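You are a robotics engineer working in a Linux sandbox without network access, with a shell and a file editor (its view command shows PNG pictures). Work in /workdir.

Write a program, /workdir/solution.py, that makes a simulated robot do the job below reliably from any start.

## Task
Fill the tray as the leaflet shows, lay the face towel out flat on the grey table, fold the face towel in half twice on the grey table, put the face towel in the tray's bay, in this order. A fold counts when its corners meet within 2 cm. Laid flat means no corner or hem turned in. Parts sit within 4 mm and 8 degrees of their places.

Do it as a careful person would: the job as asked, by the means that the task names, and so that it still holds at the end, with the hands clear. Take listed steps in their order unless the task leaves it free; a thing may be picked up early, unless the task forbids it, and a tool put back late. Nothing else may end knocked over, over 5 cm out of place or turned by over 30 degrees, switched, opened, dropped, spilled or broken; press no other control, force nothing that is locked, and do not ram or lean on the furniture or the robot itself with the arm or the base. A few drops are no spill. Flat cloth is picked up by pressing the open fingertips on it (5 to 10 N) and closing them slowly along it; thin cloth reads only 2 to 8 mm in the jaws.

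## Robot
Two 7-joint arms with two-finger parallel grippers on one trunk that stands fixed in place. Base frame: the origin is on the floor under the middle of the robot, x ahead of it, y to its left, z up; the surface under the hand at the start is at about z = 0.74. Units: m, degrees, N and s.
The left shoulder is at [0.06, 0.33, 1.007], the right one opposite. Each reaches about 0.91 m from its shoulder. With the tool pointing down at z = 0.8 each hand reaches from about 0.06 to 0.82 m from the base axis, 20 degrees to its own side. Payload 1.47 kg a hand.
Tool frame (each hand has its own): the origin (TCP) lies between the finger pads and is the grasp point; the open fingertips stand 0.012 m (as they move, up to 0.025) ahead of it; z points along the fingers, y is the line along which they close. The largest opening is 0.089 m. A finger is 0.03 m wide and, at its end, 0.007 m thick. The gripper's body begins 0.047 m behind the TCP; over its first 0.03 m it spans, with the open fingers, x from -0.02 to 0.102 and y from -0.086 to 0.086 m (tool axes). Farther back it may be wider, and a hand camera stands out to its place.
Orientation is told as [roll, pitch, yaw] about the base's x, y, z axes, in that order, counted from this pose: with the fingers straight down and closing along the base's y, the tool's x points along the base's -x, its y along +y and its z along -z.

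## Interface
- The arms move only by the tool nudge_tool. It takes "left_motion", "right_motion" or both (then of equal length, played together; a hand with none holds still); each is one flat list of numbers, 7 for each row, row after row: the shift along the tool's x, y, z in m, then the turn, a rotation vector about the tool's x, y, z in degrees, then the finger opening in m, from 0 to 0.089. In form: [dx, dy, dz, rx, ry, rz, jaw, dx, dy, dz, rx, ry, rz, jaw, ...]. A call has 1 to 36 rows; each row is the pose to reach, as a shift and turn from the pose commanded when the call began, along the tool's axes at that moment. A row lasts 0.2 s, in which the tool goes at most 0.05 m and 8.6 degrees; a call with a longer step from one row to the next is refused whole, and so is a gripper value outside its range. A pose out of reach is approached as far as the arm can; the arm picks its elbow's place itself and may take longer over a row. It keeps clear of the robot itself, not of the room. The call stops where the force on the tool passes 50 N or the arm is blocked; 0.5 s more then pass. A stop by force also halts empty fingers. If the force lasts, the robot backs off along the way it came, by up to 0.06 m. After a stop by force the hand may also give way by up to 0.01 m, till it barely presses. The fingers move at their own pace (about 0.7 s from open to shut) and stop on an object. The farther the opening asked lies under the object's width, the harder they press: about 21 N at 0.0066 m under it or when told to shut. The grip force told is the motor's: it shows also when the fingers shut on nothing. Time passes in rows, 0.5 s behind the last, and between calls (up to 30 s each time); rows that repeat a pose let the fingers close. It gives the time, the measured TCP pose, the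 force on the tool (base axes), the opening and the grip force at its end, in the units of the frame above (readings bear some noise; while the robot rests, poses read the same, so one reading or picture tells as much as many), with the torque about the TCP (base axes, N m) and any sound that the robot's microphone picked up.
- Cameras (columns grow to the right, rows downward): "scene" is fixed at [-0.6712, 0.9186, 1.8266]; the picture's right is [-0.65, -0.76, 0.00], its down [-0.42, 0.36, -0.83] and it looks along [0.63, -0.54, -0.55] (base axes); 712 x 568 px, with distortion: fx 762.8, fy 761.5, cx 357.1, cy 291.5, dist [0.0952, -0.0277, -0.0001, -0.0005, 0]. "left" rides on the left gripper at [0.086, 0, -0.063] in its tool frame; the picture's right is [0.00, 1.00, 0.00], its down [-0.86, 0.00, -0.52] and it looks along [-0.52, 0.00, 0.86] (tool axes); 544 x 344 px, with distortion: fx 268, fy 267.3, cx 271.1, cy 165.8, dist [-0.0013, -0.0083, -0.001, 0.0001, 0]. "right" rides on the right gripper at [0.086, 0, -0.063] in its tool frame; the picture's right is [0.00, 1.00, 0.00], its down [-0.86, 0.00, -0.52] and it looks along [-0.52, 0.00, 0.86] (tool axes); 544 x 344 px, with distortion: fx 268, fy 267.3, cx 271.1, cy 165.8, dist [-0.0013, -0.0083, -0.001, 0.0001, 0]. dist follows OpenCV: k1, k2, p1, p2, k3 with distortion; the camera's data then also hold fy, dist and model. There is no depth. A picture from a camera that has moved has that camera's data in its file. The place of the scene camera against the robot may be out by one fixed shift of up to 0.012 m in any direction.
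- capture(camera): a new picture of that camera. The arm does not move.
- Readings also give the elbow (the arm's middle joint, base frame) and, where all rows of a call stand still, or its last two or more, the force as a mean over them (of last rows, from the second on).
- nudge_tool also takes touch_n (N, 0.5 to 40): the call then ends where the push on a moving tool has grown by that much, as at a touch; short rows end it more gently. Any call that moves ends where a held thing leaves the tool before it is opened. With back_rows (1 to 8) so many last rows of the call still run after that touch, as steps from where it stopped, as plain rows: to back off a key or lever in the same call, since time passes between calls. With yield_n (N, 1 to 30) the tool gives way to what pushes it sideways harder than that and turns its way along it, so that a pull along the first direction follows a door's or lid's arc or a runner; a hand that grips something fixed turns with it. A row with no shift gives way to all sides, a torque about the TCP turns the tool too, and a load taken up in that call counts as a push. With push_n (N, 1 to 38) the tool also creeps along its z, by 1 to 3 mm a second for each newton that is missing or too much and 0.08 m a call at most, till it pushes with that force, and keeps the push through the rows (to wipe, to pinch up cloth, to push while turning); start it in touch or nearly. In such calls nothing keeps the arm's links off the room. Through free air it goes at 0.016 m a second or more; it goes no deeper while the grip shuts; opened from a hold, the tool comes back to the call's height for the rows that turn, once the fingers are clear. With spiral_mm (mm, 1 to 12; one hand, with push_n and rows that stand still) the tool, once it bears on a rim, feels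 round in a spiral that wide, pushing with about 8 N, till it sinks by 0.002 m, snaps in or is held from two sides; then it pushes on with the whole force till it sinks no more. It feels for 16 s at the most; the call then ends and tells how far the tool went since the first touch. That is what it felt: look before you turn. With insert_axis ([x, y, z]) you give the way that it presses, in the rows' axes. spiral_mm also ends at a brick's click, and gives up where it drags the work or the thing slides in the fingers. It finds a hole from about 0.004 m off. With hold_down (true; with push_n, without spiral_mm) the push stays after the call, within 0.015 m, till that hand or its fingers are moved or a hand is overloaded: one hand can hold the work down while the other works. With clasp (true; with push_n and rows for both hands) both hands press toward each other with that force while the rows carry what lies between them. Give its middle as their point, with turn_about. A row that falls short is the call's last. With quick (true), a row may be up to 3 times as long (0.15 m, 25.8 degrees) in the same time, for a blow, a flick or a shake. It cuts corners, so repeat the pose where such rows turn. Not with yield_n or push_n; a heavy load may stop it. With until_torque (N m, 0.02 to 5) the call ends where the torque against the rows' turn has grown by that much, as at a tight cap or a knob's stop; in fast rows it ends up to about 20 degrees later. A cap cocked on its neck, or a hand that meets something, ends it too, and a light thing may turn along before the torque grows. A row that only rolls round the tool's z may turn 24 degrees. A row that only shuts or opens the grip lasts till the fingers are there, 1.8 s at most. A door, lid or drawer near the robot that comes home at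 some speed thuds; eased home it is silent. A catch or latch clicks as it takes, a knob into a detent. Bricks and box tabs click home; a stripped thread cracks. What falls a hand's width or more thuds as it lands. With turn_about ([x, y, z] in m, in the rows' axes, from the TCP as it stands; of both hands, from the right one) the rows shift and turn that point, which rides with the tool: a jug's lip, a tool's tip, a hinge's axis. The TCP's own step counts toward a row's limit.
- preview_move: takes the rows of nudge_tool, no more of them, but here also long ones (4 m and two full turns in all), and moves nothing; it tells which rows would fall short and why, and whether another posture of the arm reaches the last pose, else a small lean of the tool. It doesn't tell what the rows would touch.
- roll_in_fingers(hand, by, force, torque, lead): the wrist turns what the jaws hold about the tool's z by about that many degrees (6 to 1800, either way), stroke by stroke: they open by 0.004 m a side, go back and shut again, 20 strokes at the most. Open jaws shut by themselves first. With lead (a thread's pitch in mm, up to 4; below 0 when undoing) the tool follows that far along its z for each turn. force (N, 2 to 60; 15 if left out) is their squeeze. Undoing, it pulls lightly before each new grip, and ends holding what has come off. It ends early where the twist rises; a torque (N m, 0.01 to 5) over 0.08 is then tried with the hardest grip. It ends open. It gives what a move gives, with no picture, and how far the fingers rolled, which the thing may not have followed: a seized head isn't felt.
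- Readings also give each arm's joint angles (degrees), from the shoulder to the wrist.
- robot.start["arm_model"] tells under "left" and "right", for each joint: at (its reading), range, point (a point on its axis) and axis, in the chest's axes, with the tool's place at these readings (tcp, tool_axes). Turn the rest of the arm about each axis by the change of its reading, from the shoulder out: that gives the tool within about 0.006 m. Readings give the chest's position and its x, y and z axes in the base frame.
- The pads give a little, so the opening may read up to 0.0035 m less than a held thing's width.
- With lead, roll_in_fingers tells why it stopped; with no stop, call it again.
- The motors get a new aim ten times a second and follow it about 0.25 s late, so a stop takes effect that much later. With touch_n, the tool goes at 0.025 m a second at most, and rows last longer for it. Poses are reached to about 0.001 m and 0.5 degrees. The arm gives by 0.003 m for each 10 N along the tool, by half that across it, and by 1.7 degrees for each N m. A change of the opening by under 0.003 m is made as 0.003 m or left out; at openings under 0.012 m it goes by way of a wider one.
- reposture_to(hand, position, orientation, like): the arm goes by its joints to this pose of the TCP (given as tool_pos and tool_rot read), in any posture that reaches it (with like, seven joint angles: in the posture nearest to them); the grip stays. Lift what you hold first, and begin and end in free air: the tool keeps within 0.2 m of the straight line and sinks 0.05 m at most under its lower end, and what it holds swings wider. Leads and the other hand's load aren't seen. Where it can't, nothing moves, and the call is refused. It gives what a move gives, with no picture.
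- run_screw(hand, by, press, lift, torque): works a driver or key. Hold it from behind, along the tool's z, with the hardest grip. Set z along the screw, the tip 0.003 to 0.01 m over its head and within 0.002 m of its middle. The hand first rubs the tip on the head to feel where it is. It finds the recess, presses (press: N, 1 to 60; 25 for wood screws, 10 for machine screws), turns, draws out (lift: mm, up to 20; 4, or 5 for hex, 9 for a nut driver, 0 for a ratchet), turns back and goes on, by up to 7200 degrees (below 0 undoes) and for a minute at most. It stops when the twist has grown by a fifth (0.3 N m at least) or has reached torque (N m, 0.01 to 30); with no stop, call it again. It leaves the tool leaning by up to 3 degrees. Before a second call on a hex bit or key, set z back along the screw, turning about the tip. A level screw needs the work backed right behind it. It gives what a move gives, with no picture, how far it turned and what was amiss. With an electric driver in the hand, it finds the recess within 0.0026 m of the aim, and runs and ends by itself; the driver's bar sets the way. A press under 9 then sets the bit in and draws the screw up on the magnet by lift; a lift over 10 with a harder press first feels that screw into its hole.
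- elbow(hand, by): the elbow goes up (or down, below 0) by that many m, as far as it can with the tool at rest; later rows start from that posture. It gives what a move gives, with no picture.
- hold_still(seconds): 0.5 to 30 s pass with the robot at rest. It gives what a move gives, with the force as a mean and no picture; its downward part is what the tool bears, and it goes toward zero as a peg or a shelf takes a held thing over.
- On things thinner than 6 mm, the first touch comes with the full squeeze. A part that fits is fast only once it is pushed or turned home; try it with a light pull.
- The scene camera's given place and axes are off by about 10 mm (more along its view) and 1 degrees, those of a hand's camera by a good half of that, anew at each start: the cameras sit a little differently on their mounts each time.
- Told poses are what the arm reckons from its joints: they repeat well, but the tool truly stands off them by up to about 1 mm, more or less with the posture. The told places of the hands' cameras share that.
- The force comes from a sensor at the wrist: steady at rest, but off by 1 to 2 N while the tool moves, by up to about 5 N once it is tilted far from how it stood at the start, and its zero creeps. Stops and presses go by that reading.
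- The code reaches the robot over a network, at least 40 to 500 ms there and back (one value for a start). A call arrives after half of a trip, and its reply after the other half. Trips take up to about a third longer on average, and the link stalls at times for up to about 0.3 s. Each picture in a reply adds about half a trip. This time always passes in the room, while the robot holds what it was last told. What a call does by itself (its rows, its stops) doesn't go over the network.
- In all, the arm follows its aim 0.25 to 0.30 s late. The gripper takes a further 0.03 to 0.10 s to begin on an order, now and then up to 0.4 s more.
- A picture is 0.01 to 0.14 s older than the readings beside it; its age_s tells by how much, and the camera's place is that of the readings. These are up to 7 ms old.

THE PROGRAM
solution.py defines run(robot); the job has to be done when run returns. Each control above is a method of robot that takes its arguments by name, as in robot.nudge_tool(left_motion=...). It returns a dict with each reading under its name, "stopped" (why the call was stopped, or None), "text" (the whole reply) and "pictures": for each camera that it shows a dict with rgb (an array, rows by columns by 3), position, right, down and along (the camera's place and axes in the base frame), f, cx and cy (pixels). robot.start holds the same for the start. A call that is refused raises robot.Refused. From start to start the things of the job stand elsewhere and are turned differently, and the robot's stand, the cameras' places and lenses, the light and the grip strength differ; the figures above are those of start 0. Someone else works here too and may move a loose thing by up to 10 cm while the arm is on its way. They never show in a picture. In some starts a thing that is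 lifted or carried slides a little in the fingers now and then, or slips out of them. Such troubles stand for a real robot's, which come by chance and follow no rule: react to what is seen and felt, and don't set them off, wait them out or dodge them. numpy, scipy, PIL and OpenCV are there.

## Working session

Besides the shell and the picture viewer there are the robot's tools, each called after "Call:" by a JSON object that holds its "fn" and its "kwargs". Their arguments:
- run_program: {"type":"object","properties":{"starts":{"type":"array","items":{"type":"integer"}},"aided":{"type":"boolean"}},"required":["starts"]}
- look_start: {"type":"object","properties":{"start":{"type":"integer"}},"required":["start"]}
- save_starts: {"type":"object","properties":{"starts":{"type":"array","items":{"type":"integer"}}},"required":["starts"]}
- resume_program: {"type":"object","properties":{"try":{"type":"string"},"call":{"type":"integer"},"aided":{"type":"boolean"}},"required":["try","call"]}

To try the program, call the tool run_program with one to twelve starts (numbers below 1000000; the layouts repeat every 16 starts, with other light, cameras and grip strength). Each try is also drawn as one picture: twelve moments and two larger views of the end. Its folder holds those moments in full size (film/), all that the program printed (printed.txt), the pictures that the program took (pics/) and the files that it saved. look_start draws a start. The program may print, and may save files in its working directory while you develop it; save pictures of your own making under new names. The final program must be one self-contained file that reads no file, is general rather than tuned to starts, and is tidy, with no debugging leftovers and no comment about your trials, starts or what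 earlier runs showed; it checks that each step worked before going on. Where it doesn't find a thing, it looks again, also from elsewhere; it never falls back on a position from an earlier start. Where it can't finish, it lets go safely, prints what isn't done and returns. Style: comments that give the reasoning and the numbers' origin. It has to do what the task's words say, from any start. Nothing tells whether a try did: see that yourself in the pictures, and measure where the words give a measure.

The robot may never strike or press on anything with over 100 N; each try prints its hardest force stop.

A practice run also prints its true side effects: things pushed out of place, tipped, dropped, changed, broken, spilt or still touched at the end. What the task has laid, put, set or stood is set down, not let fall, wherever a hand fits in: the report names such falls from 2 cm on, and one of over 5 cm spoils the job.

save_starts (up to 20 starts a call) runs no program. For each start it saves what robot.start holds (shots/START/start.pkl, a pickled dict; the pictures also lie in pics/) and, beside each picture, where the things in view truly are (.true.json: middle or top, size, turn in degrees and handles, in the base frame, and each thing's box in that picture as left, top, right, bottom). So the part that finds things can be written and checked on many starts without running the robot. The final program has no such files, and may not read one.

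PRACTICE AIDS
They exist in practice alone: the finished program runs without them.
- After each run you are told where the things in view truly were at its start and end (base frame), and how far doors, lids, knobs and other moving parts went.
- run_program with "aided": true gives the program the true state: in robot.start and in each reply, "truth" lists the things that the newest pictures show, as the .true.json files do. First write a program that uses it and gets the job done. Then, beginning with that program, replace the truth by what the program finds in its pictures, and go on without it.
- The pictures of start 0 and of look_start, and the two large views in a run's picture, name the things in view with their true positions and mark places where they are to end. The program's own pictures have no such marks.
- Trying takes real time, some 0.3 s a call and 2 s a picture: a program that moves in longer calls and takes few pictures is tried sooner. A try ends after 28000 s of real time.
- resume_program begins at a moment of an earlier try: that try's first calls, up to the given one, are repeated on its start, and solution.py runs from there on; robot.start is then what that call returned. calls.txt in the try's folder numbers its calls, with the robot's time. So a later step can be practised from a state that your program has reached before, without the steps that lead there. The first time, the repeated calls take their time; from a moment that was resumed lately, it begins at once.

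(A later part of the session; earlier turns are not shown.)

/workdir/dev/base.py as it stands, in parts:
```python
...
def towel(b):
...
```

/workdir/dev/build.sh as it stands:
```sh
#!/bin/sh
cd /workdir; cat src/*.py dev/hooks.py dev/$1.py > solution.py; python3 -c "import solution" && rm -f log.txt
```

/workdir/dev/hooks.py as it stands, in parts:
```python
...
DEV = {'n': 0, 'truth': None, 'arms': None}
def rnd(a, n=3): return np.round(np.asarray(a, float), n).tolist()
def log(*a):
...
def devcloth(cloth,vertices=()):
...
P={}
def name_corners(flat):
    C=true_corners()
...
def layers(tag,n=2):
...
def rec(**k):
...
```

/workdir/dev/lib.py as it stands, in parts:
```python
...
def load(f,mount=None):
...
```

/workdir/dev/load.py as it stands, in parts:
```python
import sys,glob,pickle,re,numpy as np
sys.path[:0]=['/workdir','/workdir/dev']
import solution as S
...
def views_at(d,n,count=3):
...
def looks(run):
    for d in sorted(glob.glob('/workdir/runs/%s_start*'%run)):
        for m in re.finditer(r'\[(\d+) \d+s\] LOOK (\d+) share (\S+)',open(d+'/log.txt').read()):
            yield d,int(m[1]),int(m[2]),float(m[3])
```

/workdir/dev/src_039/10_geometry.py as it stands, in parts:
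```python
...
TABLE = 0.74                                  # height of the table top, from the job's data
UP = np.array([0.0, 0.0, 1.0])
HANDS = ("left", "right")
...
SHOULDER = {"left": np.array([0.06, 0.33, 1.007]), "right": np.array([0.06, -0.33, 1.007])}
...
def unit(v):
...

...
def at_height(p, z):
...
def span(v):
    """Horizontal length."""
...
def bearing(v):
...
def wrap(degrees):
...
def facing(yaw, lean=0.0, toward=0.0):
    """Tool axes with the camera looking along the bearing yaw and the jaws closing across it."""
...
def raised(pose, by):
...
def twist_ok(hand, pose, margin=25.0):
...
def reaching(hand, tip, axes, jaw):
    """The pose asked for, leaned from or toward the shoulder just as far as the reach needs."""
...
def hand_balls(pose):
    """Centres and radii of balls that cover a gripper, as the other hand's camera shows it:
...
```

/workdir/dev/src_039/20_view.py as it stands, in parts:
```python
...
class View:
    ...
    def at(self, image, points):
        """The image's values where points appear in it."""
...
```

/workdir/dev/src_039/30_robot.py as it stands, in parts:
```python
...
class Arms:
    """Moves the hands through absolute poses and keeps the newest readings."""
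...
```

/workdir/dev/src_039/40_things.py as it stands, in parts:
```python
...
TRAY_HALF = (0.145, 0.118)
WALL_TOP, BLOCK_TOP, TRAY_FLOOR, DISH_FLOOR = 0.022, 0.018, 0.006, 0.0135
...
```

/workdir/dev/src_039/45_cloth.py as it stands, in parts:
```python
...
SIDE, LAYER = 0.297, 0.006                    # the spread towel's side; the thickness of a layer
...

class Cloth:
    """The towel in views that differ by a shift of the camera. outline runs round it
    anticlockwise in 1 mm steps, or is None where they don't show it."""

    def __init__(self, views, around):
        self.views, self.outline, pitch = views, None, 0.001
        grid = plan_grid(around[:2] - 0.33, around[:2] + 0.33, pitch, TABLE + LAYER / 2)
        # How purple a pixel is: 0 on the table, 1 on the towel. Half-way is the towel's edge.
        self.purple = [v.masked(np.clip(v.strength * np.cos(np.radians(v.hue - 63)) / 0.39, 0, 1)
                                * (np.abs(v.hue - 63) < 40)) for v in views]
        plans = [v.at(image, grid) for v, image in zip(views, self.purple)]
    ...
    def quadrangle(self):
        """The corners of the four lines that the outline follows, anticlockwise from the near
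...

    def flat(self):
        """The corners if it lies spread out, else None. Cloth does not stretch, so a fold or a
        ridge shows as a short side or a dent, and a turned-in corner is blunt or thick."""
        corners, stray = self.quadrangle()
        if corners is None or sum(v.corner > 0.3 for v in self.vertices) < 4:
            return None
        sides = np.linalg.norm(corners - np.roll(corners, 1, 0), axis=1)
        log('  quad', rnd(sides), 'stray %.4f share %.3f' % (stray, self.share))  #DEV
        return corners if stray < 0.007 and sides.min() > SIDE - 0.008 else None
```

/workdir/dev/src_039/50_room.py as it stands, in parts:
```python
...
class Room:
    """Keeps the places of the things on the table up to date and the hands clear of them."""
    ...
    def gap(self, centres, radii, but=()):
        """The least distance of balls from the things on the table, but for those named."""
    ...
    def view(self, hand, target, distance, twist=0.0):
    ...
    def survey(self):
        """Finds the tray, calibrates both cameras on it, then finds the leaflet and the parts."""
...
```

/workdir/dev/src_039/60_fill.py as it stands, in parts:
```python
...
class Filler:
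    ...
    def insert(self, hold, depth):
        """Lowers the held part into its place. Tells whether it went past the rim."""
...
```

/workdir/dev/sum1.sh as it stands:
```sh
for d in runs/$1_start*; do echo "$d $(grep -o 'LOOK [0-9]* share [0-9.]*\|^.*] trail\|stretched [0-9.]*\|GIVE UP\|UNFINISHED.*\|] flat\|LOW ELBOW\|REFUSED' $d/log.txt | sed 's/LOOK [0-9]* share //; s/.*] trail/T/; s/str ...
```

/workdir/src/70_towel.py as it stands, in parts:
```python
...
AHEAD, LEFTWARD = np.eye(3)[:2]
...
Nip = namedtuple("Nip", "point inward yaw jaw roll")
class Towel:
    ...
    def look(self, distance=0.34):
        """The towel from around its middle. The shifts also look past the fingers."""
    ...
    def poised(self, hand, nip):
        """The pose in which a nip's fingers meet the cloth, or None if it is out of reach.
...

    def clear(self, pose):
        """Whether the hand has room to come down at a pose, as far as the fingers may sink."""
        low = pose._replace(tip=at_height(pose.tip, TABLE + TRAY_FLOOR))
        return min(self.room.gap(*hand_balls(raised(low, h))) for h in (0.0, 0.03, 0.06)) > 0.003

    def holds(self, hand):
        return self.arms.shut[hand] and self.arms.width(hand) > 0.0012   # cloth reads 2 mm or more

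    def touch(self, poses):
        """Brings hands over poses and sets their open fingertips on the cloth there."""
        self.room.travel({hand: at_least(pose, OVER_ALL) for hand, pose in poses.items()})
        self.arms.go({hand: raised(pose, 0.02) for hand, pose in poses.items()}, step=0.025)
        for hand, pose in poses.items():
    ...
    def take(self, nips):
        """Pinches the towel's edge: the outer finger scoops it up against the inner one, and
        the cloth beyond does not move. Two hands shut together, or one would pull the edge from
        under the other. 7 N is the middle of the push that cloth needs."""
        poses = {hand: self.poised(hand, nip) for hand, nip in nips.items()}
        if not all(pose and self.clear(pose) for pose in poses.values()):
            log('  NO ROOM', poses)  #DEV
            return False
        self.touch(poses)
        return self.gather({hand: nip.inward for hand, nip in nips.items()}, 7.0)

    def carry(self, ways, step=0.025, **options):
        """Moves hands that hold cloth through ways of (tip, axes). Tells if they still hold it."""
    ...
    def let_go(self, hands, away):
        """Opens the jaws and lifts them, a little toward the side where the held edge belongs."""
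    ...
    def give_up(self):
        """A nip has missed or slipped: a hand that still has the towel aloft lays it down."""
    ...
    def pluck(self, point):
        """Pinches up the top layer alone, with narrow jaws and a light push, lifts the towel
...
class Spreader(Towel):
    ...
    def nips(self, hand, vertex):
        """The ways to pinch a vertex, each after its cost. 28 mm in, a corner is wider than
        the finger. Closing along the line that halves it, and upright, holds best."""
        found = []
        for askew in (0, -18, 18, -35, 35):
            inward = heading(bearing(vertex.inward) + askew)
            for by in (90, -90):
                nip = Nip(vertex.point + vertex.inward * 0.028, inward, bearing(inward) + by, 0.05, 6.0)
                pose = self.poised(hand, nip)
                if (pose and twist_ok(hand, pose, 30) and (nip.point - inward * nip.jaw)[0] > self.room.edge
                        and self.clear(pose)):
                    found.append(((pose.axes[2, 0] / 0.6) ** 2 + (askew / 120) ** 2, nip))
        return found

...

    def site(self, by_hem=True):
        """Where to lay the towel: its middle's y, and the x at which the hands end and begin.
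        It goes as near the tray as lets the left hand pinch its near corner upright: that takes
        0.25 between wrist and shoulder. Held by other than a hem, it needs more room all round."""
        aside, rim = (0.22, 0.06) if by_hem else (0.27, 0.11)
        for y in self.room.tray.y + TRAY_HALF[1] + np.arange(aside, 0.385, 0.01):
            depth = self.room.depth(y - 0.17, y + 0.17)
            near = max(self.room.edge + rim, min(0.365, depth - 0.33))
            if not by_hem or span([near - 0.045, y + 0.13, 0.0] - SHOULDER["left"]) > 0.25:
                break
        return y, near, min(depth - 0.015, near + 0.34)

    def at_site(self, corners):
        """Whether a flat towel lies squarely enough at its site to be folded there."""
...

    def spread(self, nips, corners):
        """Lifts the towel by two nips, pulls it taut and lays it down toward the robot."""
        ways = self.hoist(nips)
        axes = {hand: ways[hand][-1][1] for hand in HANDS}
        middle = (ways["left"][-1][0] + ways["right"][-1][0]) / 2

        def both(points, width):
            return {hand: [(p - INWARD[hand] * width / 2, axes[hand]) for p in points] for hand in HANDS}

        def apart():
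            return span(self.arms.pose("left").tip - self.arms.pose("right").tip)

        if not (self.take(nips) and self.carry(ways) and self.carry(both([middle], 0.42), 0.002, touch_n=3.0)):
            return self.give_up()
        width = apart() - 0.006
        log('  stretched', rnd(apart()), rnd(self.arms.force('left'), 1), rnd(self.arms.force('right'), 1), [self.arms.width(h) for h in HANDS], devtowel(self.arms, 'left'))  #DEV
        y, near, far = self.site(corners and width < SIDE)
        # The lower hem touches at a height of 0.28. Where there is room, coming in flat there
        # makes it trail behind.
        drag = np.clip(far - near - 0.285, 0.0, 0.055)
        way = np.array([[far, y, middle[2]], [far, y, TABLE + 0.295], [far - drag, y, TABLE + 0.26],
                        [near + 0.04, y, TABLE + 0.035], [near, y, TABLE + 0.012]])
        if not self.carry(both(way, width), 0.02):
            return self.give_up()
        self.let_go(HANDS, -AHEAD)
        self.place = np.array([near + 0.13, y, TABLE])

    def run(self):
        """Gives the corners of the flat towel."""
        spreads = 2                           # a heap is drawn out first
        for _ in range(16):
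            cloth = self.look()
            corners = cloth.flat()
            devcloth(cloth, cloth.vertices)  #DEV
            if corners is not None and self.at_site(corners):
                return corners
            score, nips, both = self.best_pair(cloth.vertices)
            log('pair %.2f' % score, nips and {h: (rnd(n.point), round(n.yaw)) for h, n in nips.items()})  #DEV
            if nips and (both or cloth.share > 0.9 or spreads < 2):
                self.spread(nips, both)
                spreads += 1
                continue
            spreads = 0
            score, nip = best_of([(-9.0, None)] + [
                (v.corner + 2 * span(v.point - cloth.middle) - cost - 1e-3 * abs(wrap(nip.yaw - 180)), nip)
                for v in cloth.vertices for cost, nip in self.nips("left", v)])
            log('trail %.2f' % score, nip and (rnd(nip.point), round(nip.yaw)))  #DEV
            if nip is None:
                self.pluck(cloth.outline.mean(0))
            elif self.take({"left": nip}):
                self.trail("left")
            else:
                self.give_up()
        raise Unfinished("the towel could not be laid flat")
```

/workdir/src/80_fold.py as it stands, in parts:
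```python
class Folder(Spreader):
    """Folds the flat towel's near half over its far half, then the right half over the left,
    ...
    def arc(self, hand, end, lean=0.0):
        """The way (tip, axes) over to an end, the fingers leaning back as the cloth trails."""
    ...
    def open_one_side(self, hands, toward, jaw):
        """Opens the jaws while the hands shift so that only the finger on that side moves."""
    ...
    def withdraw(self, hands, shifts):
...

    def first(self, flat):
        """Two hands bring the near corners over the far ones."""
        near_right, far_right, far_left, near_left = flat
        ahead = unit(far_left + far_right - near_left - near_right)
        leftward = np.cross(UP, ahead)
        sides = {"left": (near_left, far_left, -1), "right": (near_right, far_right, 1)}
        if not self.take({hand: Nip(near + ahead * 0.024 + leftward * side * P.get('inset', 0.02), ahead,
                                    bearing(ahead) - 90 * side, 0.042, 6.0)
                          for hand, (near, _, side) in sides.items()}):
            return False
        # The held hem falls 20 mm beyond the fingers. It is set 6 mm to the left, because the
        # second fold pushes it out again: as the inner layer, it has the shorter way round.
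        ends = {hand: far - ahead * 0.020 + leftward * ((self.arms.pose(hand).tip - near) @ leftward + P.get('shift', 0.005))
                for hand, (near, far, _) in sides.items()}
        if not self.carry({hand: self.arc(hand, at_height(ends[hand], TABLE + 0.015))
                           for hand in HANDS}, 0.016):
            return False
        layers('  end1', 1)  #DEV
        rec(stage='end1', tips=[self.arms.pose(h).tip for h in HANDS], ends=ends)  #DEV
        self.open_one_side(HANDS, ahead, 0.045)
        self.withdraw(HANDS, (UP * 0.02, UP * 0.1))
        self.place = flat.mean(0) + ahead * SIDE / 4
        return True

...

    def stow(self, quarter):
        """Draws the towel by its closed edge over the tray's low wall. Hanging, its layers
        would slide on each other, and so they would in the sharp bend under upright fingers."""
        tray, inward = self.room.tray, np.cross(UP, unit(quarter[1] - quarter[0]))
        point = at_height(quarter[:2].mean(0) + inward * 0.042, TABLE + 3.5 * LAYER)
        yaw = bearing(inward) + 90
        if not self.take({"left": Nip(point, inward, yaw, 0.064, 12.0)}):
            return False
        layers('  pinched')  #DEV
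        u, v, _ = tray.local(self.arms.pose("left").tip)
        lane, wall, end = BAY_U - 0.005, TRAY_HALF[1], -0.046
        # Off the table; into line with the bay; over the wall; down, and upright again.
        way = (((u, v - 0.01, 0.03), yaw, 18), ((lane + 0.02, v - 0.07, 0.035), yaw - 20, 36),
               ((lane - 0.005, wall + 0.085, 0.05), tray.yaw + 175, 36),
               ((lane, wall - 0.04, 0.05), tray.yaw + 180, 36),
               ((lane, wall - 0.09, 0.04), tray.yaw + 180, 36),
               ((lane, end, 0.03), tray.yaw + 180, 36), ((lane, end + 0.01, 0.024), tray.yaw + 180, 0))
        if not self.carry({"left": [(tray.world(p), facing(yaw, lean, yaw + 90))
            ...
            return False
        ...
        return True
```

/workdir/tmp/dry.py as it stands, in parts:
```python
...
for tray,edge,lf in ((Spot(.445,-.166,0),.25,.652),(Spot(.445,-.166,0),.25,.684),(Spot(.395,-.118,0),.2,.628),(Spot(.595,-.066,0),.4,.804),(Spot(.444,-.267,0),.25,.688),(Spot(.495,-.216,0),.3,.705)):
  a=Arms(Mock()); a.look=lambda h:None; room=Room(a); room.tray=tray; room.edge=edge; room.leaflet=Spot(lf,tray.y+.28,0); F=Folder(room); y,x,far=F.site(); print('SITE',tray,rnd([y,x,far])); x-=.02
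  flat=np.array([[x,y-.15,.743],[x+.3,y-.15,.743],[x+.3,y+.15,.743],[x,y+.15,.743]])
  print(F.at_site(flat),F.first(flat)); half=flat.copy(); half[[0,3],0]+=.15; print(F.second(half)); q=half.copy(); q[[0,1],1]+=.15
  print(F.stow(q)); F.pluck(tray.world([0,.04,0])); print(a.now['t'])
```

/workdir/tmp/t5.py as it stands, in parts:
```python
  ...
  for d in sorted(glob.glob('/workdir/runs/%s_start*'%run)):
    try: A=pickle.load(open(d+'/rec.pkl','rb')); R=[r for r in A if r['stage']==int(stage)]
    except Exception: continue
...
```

```bash
cd /workdir; python3 - <<'E'
s=open('src/45_cloth.py').read()
a=s.index('    def flat(self):')
s=s[:a]+'''    def flat(self):
        """The corners if it lies spread out, else None. Cloth does not stretch, so a ridge or a
        turned-in hem shows as a short side, and a turned-in corner as a dent."""
        corners, stray = self.quadrangle()
        log('  quad', corners is not None and rnd(sides_of(corners)), 'stray %.4f share %.3f' % (stray, self.share))  #DEV
        return corners if stray < 0.0075 and sides_of(corners).min() > SIDE - 0.008 else None

    def relief(self, corners):
        """The cloth's height over the table within a quadrangle, in 1 mm steps from its first
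        corner, ahead and to the left: where the weave of all views agrees best."""
        steps = np.round(sides_of(corners)[:2] * 1000).astype(int)
        grid = np.linspace(*np.linspace(corners[[0, 3]], corners[[1, 2]], steps[0]).swapaxes(0, 1),
                           steps[1], axis=1)
        heights, misses = np.arange(0.0, 0.05, 0.001), []
        for height in heights:
            grid[..., 2] = TABLE + height
            weave = [view.at(image, grid) for view, image in zip(self.views, self.weave)]
            pairs = np.square(np.subtract(weave, np.roll(weave, 1, 0)))
            # Where no two views see a point, it counts as a poor match.
            miss = (np.nansum(pairs, 0) + 0.4) / (np.isfinite(pairs).sum(0) + 0.3)
            misses.append(ndimage.gaussian_filter(miss, 3.0))
        return heights[np.argmin(misses, 0)]
'''
s=s.replace('''

class Cloth:''','''

def sides_of(corners):
    """A quadrangle's sides: right, far, left, near."""
    return np.linalg.norm(corners - np.roll(corners, -1, 0), axis=1)


class Cloth:''')
open('src/45_cloth.py','w').write(s)

s=open('src/70_towel.py').read()
a=s.index('    def site(self, by_hem=True):'); b=s.index('    def spread(self, nips, corners):')
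s=s[:a]+'''    def site(self, by_hem):
        """Where to lay the towel: its middle's y, and the x at which the hands end and begin.
        It goes as near the tray as lets the left hand pinch its near corner upright: that takes
        0.25 between wrist and shoulder. Held by other than a hem, it needs more room all round."""
        aside, rim = (0.235, 0.06) if by_hem else (0.27, 0.10)
        for y in self.room.tray.y + TRAY_HALF[1] + np.arange(aside, 0.38, 0.01):
            depth = self.room.depth(y - 0.17, y + 0.17)
            near = max(self.room.edge + rim, min(0.365, depth - 0.35))
            if span([near - 0.045, y + 0.13, 0.0] - SHOULDER["left"]) > 0.25:
                break
        return y, near, min(depth + 0.005, near + 0.365)

'''+s[b:]
a=s.index('        y, near, far = self.site(corners and'); b=s.index('        self.let_go(HANDS, -AHEAD)')
s=s[:a]+'''        y, near, far = self.site(corners and width < SIDE)
        # The lower hem touches at a height of 0.29. It tucks under unless it has stopped
        # swinging and the hands are on their way back by then.
        for way, step in ((((far, 0.35),), 0.022), (((far, 0.325),), 0.006),
                          (((far - 0.045, 0.29), (far - 0.07, 0.265), (near + 0.04, 0.035),
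                            (near, 0.012)), 0.018)):
            if not self.carry(both([np.array([x, y, TABLE + z]) for x, z in way], width), step):
                return self.give_up()
'''+s[b:]
s=s.replace('''    def run(self):
        """Gives the corners of the flat towel."""''','''    def flatten(self, suits):
        """Gives the corners of the towel once it lies flat in a place that suits.""" ''').replace('suits.""" ','suits."""')
s=s.replace("for _ in range(16):","for _ in range(24):").replace("self.at_site(corners)","suits(corners)")
s=s.replace('''        poses = {hand: self.poised(hand, nip) for hand, nip in nips.items()}
        if not all(pose and self.clear(pose) for pose in poses.values()):
            log('  NO ROOM', poses)  #DEV
            return False
        self.touch(poses)
''','''        if not all(self.can_take(hand, nip) for hand, nip in nips.items()):
            log('  NO ROOM', nips)  #DEV
            return False
        self.touch({hand: self.poised(hand, nip) for hand, nip in nips.items()})
''')
a=s.index('    def clear(self, pose):'); b=s.index('    def holds(self, hand):')
s=s[:a]+'''    def clear(self, pose):
        """Whether the hand has room to come down at a pose, as far as the fingers may sink."""
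        low = pose._replace(tip=at_height(pose.tip, TABLE + TRAY_FLOOR))
        return min(self.room.gap(*hand_balls(raised(low, h))) for h in (0.0, 0.03, 0.06)) > 0.003

    def can_take(self, hand, nip):
        """Whether a nip is in reach and has room, with the outer finger on the table."""
        pose = self.poised(hand, nip)
        return bool(pose and twist_ok(hand, pose, 30) and self.clear(pose)
                    and (nip.point - nip.inward * nip.jaw)[0] > self.room.edge)

'''+s[b:]
s=s.replace('''                pose = self.poised(hand, nip)
                if (pose and twist_ok(hand, pose, 30) and (nip.point - inward * nip.jaw)[0] > self.room.edge
                        and self.clear(pose)):
                    found.append(((pose.axes[2, 0] / 0.6) ** 2 + (askew / 120) ** 2, nip))
''','''                if self.can_take(hand, nip):
                    tilt = self.poised(hand, nip).axes[2, 0]
                    found.append(((tilt / 0.6) ** 2 + (askew / 120) ** 2, nip))
''')
open('src/70_towel.py','w').write(s)

s=open('src/80_fold.py').read()
a=s.index('    def first(self, flat):'); b=s.index('    def stow(self, quarter):')
s=s[:a]+'''    def first_nips(self, flat):
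        """The near corners, far enough in for the whole 30 mm wide finger."""
        ahead = unit(flat[1] + flat[2] - flat[0] - flat[3])
        return {hand: Nip(corner + ahead * 0.024 + np.cross(UP, ahead) * side * 0.02, ahead,
                          bearing(ahead) - 90 * side, 0.042, 6.0)
                for hand, corner, side in (("left", flat[3], -1), ("right", flat[0], 1))}

    def second_nip(self, half):
        """The middle of the right edge, deep enough for both layers."""
        leftward = unit(half[2] - half[1])
        point = half[1] + unit(half[0] - half[1]) * P.get('ex', 0.07) + leftward * 0.036
        return Nip(point + UP * LAYER, leftward, bearing(leftward) + 90, 0.056, 10.0)

    def suits(self, flat):
        """Whether the hands have reach and room for both folds where the towel lies."""
        nips = self.first_nips(flat)
        ahead = nips["left"].inward
        for hand, nip in nips.items():
            end = reaching(hand, nip.point + ahead * (SIDE - 0.025), facing(nip.yaw), 0.04)
            if not (self.can_take(hand, nip) and self.clear(end)):
                log('  does not suit', hand, self.can_take(hand, nip), rnd(flat))  #DEV
                return False
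        log('  suits?', rnd(bearing(ahead), 1), self.can_take("left", self.second_nip(flat - LEFTWARD * 0.01)), [rnd(self.poised(h, n).axes[2, 0], 2) for h, n in nips.items()])  #DEV
        return (abs(wrap(bearing(ahead) - self.room.tray.yaw)) < 12
                and self.can_take("left", self.second_nip(flat - LEFTWARD * 0.01)))

    def first(self, flat):
        """Two hands bring the near corners over the far ones."""
        nips = self.first_nips(flat)
        if not self.take(nips):
            return False
        # The held hem falls about 20 mm beyond the fingers. It is set 5 mm to the left, because
        # the second fold pushes it out again: as the inner layer, it has the shorter way round.
        ahead, ways = nips["left"].inward, {}
        leftward = np.cross(UP, ahead)
        for hand, near, far, short in (("left", flat[3], flat[2], 0.019),
                                       ("right", flat[0], flat[1], 0.024)):
            aside = (self.arms.pose(hand).tip - near) @ leftward + 0.005
            end = far - ahead * short + leftward * aside
            ways[hand] = self.arc(hand, at_height(end, TABLE + 0.015))
        if not self.carry(ways, 0.016):
            return False
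        layers('  end1', 1)  #DEV
        rec(stage='end1', tips=[self.arms.pose(h).tip for h in HANDS])  #DEV
        self.open_one_side(HANDS, ahead, P.get('jaw1', 0.045))
        self.withdraw(HANDS, (UP * 0.02, UP * 0.1))
        self.place = flat.mean(0) + ahead * SIDE / 4
        return True

    def second(self, half):
        """The left hand brings the right edge over the left one; the right hand can't reach."""
        nip = self.second_nip(half)
        if not self.take({"left": nip}):
            return False
        # The fingers go to their mirror image. The edge slides 4 mm less beyond them than it
        # was taken in, and sags 7 mm toward its heavier, folded end.
        leftward = nip.inward
        end = nip.point + leftward * (2 * (half.mean(0) - nip.point) @ leftward + P.get('long2', 0.004))
        end = at_height(end + np.cross(leftward, UP) * P.get('skew2', 0.007), TABLE + 0.024)
        if not self.carry({"left": self.arc("left", end, 50.0)}, 0.016):
            return False
        layers('  end2')  #DEV
        rec(stage='end2', tips=[self.arms.pose('left').tip], ends=end)  #DEV
        self.open_one_side(["left"], -leftward, 0.035)
        self.withdraw(["left"], (leftward * 0.035 + UP * 0.003, leftward * 0.06 + UP * 0.1))
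        self.place = half.mean(0) + leftward * SIDE / 4
        return True

'''+s[b:]+'''
    def inspect(self, layers, under, floor, slack):
        """The corners of a towel folded into that many layers, and whether the fold is true.
        A long top layer reaches past under, the lowest layer's far left and far right corner.
        A short or turned-back one bares lower layers. Both make the outline too large."""
        cloth = self.look(0.26 if layers == 2 else 0.22)
        corners, stray = cloth.quadrangle()
        devcloth(cloth); rec(stage=(1 if layers == 2 else 3 if floor else 2), quad=corners, stray=stray); devlayers(layers, floor)  #DEV
        if stray > 0.015:
            return None, False
        right, far, left, near = sides_of(corners)
        relief = cloth.relief(corners) - floor
        top = np.median(relief[40:-40, 40:-40])
        low = relief < top - LAYER / 2
        bare = max(low[-30:, :30].mean(), low[-30:, -30:].mean(), low[:30, -30:].mean() * (layers == 4))
        heaped = np.mean(relief[20:-20, 20:-20] > top + 2 * LAYER)
        if layers == 2:
            over = np.max((corners - under)[1:3] @ unit(corners[1] - corners[0]))
            large = max(right, left, far / 2 - 0.004) - 0.152
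        else:
            over = 0.0 if under is None else np.max((corners - under)[2:] @ unit(corners[2] - corners[1]))
            large = max(right, left, far - 0.005, near) - 0.160
        good = (abs(top - layers * LAYER + 0.002) < LAYER - 0.001 and bare < 0.4 and heaped < 0.18
                and over < 0.012 + slack and large < slack / 2)
        log('  VERDICT', good, 'sides', rnd(sides_of(corners) * 1e3, 0), 'stray %.0f top %.0f bare %.2f heaped %.2f over %.0f large %.1f' % (stray * 1e3, top * 1e3, bare, heaped, over * 1e3, large * 1e3))  #DEV
        return corners, good
'''
open('src/80_fold.py','w').write(s)
open('dev/hooks.py','a').write('''def devlayers(n,floor): layers('FOLD1' if n==2 else 'STOW' if floor else 'FOLD2',1 if n==2 else 2)
''')
open('dev/h1.py','w').write('''def cycle(F):
    flat=F.flatten(F.suits); DEV['spin']=0; name_corners(flat); log('CYCLE',P); rec(stage=0,quad=flat); P['cap']=9999
    if not F.first(flat): log('FAIL1'); return F.give_up()
    half,ok=F.inspect(2,flat,0,0)
    if half is None or not F.second(half): log('FAIL2'); return F.give_up()
    q,ok=F.inspect(4,half,0,0)
    if q is None or not F.stow(q): log('FAIL3'); return F.give_up()
    return F.inspect(4,None,TRAY_FLOOR,0)[0]
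def run(robot):
    a=Arms(robot); DEV['truth']=robot.start.get('truth'); room=Room(a); room.survey(); F=Folder(room); k=START//16
    P.update(jaw1=[.03,.045][k%2])
    try:
        while a.now['t']<340:
            P['cap']=470; q=cycle(F)
            if q is not None and a.now['t']<340: F.pluck(q[2]+unit(q[0]-q[2])*.045); P.update(jaw1=.075-P['jaw1'])
    except Unfinished as e: log('UNFINISHED',e)
CAP=1
''')
s=open('tmp/dry.py').read().replace('F.site()','F.site(True)').replace('F.at_site(','F.suits(')
open('tmp/dry.py','w').write(s)
E
sh dev/build.sh h1; cd tmp; python3 dry.py 2>&1 | grep -v 'pinch\|GIVE'; cat > t6.py <<'E'
import sys; sys.path.insert(0,'/workdir/dev')
from load import *
S.log=lambda *a:print('  ',*a); S.devcloth=S.devlayers=lambda *a:None; S.rec=lambda **k:None
mm=lambda v:np.round(np.asarray(v)*1e3).astype(int).tolist()
for run in sys.argv[1:]:
  for d in sorted(glob.glob('/workdir/runs/%s_start*'%run)):
    try: A=pickle.load(open(d+'/rec.pkl','rb'))
    except Exception: continue
    under=None
    for r in A:
        if r['stage'] in (1,2,3) and r['quad'] is not None:
            F=S.Folder.__new__(S.Folder); V,T=views_at(d,r['n']); F.look=lambda *a:S.Cloth(V,r['quad'].mean(0)); nr,fr,fl,nl=r['true']; L=[fl,nl,nr,fr]
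            print(d[-3:],r['stage'],*([mm(nr-fr)[:2],mm(nl-fl)[:2]] if r['stage']==1 else [mm(p-fl)[:2] for p in L[1:]]+[mm(max(S.span(p-q) for p in L for q in L))]),end='')
            if F.inspect(2 if r['stage']==1 else 4,None if r['stage']==3 else r['quad'] if under is None else under,.006*(r['stage']==3),0)[0] is None: print()
        if r['stage'] in (0,1): under=r['quad']
E
python3 t6.py 040 | cut -c1-170
```

```text
SITE Spot(x=0.445, y=-0.166, yaw=0) [0.327, 0.31, 0.657]
[0 0s]   suits? 0.0 True [0.05, -0.0]
True True
True
True
109.4
SITE Spot(x=0.445, y=-0.166, yaw=0) [0.307, 0.334, 0.689]
[35 109s]   suits? 0.0 True [-0.0, -0.0]
True True
True
True
109.20000000000002
SITE Spot(x=0.395, y=-0.118, yaw=0) [0.375, 0.278, 0.633]
[70 109s]   suits? 0.0 True [-0.0, -0.0]
True True
True
True
110.00000000000001
SITE Spot(x=0.595, y=-0.066, yaw=0) [0.287, 0.46, 0.809]
[105 110s]   suits? 0.0 True [-0.0, -0.0]
True True
True
True
106.80000000000003
SITE Spot(x=0.444, y=-0.267, yaw=0) [0.086, 0.338, 0.693]
[140 107s]   suits? 0.0 True [-0.0, -0.0]
True True
True
True
107.80000000000003
SITE Spot(x=0.495, y=-0.216, yaw=0) [0.137, 0.36, 0.71]
[175 108s]   suits? 0.0 True [-0.0, -0.0]
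True True
True
True
106.80000000000001
400 1 [5, 9] [0, 4]     VERDICT True sides [146.0, 299.0, 148.0, 314.0] stray 4 top 9 bare 0.00 heaped 0.00 over -2 large -3.7
400 2 [2, 4] [-3, 16] [-10, 13] 16     VERDICT False sides [148.0, 160.0, 150.0, 154.0] stray 8 top 21 bare 0.36 heaped 0.07 over 17 large -4.5
400 3 [3, 4] [-1, 21] [-7, 17] 21     VERDICT True sides [151.0, 163.0, 153.0, 155.0] stray 6 top 21 bare 0.11 heaped 0.05 over 0 large -1.6
438 1 [-5, 4] [-7, 2]     VERDICT True sides [148.0, 298.0, 151.0, 316.0] stray 6 top 9 bare 0.00 heaped 0.00 over -0 large -1.4
463 1 [5, 13] [-4, 10]     VERDICT True sides [150.0, 305.0, 149.0, 314.0] stray 6 top 10 bare 0.02 heaped 0.01 over 0 large -2.4
466 1 [1, 3] [-2, 2]     VERDICT True sides [149.0, 304.0, 149.0, 310.0] stray 5 top 10 bare 0.06 heaped 0.00 over 1 large -2.6
466 2 [-1, 2] [-6, 20] [-8, 13] 21     VERDICT False sides [158.0, 162.0, 147.0, 156.0] stray 4 top 22 bare 0.03 heaped 0.07 over 14 large -2.2
466 3 [-1, 3] [-2, 21] [-4, 16] 21     VERDICT True sides [156.0, 163.0, 151.0, 160.0] stray 4 top 21 bare 0.15 heaped 0.05 over 0 large -0.4
483 1 [20, 12] [6, 3]     VERDICT False sides [152.0, 301.0, 149.0, 310.0] stray 7 top 11 bare 0.06 heaped 0.00 over 21 large -0.2
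483 2 [9, 5] [7, 14] [-12, 4] 21     VERDICT False sides [152.0, 162.0, 152.0, 151.0] stray 8 top 23 bare 0.37 heaped 0.22 over 14 large -3.0
483 3 [11, 2] [10, 10] [-10, 2] 22     VERDICT False sides [149.0, 162.0, 155.0, 147.0] stray 9 top 24 bare 0.31 heaped 0.20 over 0 large -2.8
516 1 [8, 7] [-2, 4]     VERDICT True sides [150.0, 308.0, 147.0, 310.0] stray 5 top 10 bare 0.00 heaped 0.00 over 3 large -1.7
516 2 [-2, 4] [-13, 13] [-17, 5] 18     VERDICT True sides [151.0, 165.0, 155.0, 149.0] stray 10 top 21 bare 0.34 heaped 0.02 over 5 large -0.2
516 3 [-2, 6] [-12, 14] [-18, 11] 21     VERDICT False sides [150.0, 159.0, 164.0, 146.0] stray 10 top 21 bare 0.44 heaped 0.04 over 0 large 4.2
536 1 [-2, 8] [0, 4]     VERDICT True sides [147.0, 300.0, 149.0, 314.0] stray 5 top 10 bare 0.00 heaped 0.00 over 2 large -2.8
536 2 [-1, 4] [-8, 20] [-4, 17] 22     VERDICT False sides [157.0, 160.0, 149.0, 153.0] stray 7 top 22 bare 0.21 heaped 0.03 over 20 large -3.4
536 3 [-1, -1] [-6, 18] [0, 12] 20     VERDICT True sides [151.0, 158.0, 152.0, 150.0] stray 6 top 22 bare 0.04 heaped 0.10 over 0 large -6.7
571 1 [5, 8] [-3, 5]     VERDICT True sides [149.0, 300.0, 149.0, 314.0] stray 5 top 10 bare 0.00 heaped 0.00 over 0 large -2.8
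571 2 [-2, 5] [-4, 14] [-13, 5] 15     VERDICT True sides [153.0, 161.0, 147.0, 155.0] stray 5 top 22 bare 0.24 heaped 0.10 over 11 large -3.6
589 1 [9, 6] [-2, 0]     VERDICT True sides [150.0, 303.0, 148.0, 311.0] stray 5 top 10 bare 0.00 heaped 0.00 over 3 large -2.0
589 2 [7, 2] [3, 15] [-2, 10] 15     VERDICT False sides [156.0, 160.0, 151.0, 153.0] stray 6 top 22 bare 0.09 heaped 0.03 over 14 large -4.4
589 3 [3, 7] [4, 24] [-1, 21] 24     VERDICT True sides [152.0, 163.0, 154.0, 156.0] stray 3 top 21 bare 0.26 heaped 0.02 over 0 large -1.8
```

```bash
cd /workdir; for s in 400 466 483 516 536 589 571; do grep 'FOLD2\|pinched\|STOW' runs/040_start$s/log.txt | sed 's/^\[[^]]*\] *//' | tr '\n' '|'; echo; done
```

```text
FOLD2 L2 [2, 4, 5] L3 [-3, 16, 2] L4 [-10, 13, 18] max 16|pinched L2 [1, 5, 5] L3 [-4, 17, 2] L4 [-11, 13, 18] max 17|STOW L2 [3, 4, 5] L3 [-1, 21, 1] L4 [-7, 17, 17] max 21|
FOLD2 L2 [-1, 2, 6] L3 [-6, 20, 5] L4 [-8, 13, 13] max 20|pinched L2 [-1, 2, 5] L3 [-6, 20, 5] L4 [-8, 13, 13] max 20|STOW L2 [-1, 3, 5] L3 [-2, 21, 6] L4 [-4, 16, 14] max 21|
FOLD2 L2 [9, 5, 10] L3 [7, 14, 16] L4 [-12, 4, 23] max 21|pinched L2 [8, 5, 10] L3 [5, 14, 16] L4 [-12, 2, 24] max 20|STOW L2 [11, 2, 10] L3 [10, 10, 17] L4 [-10, 2, 24] max 21|
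FOLD2 L2 [-2, 4, 12] L3 [-13, 13, 9] L4 [-17, 5, 18] max 18|pinched L2 [-1, 4, 11] L3 [-12, 13, 8] L4 [-17, 4, 18] max 17|STOW L2 [-2, 6, 11] L3 [-12, 14, 9] L4 [-18, 11, 19] max 21|
FOLD2 L2 [-1, 4, 5] L3 [-8, 20, 2] L4 [-4, 17, 19] max 21|pinched L2 [-1, 3, 5] L3 [-8, 20, 2] L4 [-4, 16, 20] max 21|STOW L2 [-1, -1, 5] L3 [-6, 18, 3] L4 [0, 12, 20] max 19|
FOLD2 L2 [7, 2, 7] L3 [3, 15, 15] L4 [-2, 10, 25] max 15|pinched L2 [6, 2, 7] L3 [2, 15, 15] L4 [-2, 8, 25] max 15|STOW L2 [3, 7, 6] L3 [4, 24, 12] L4 [-1, 21, 23] max 24|
FOLD2 L2 [-2, 5, 5] L3 [-4, 14, 8] L4 [-13, 5, 18] max 14|pinched L2 [-3, 5, 5] L3 [-5, 14, 7] L4 [-13, 5, 18] max 14|
```

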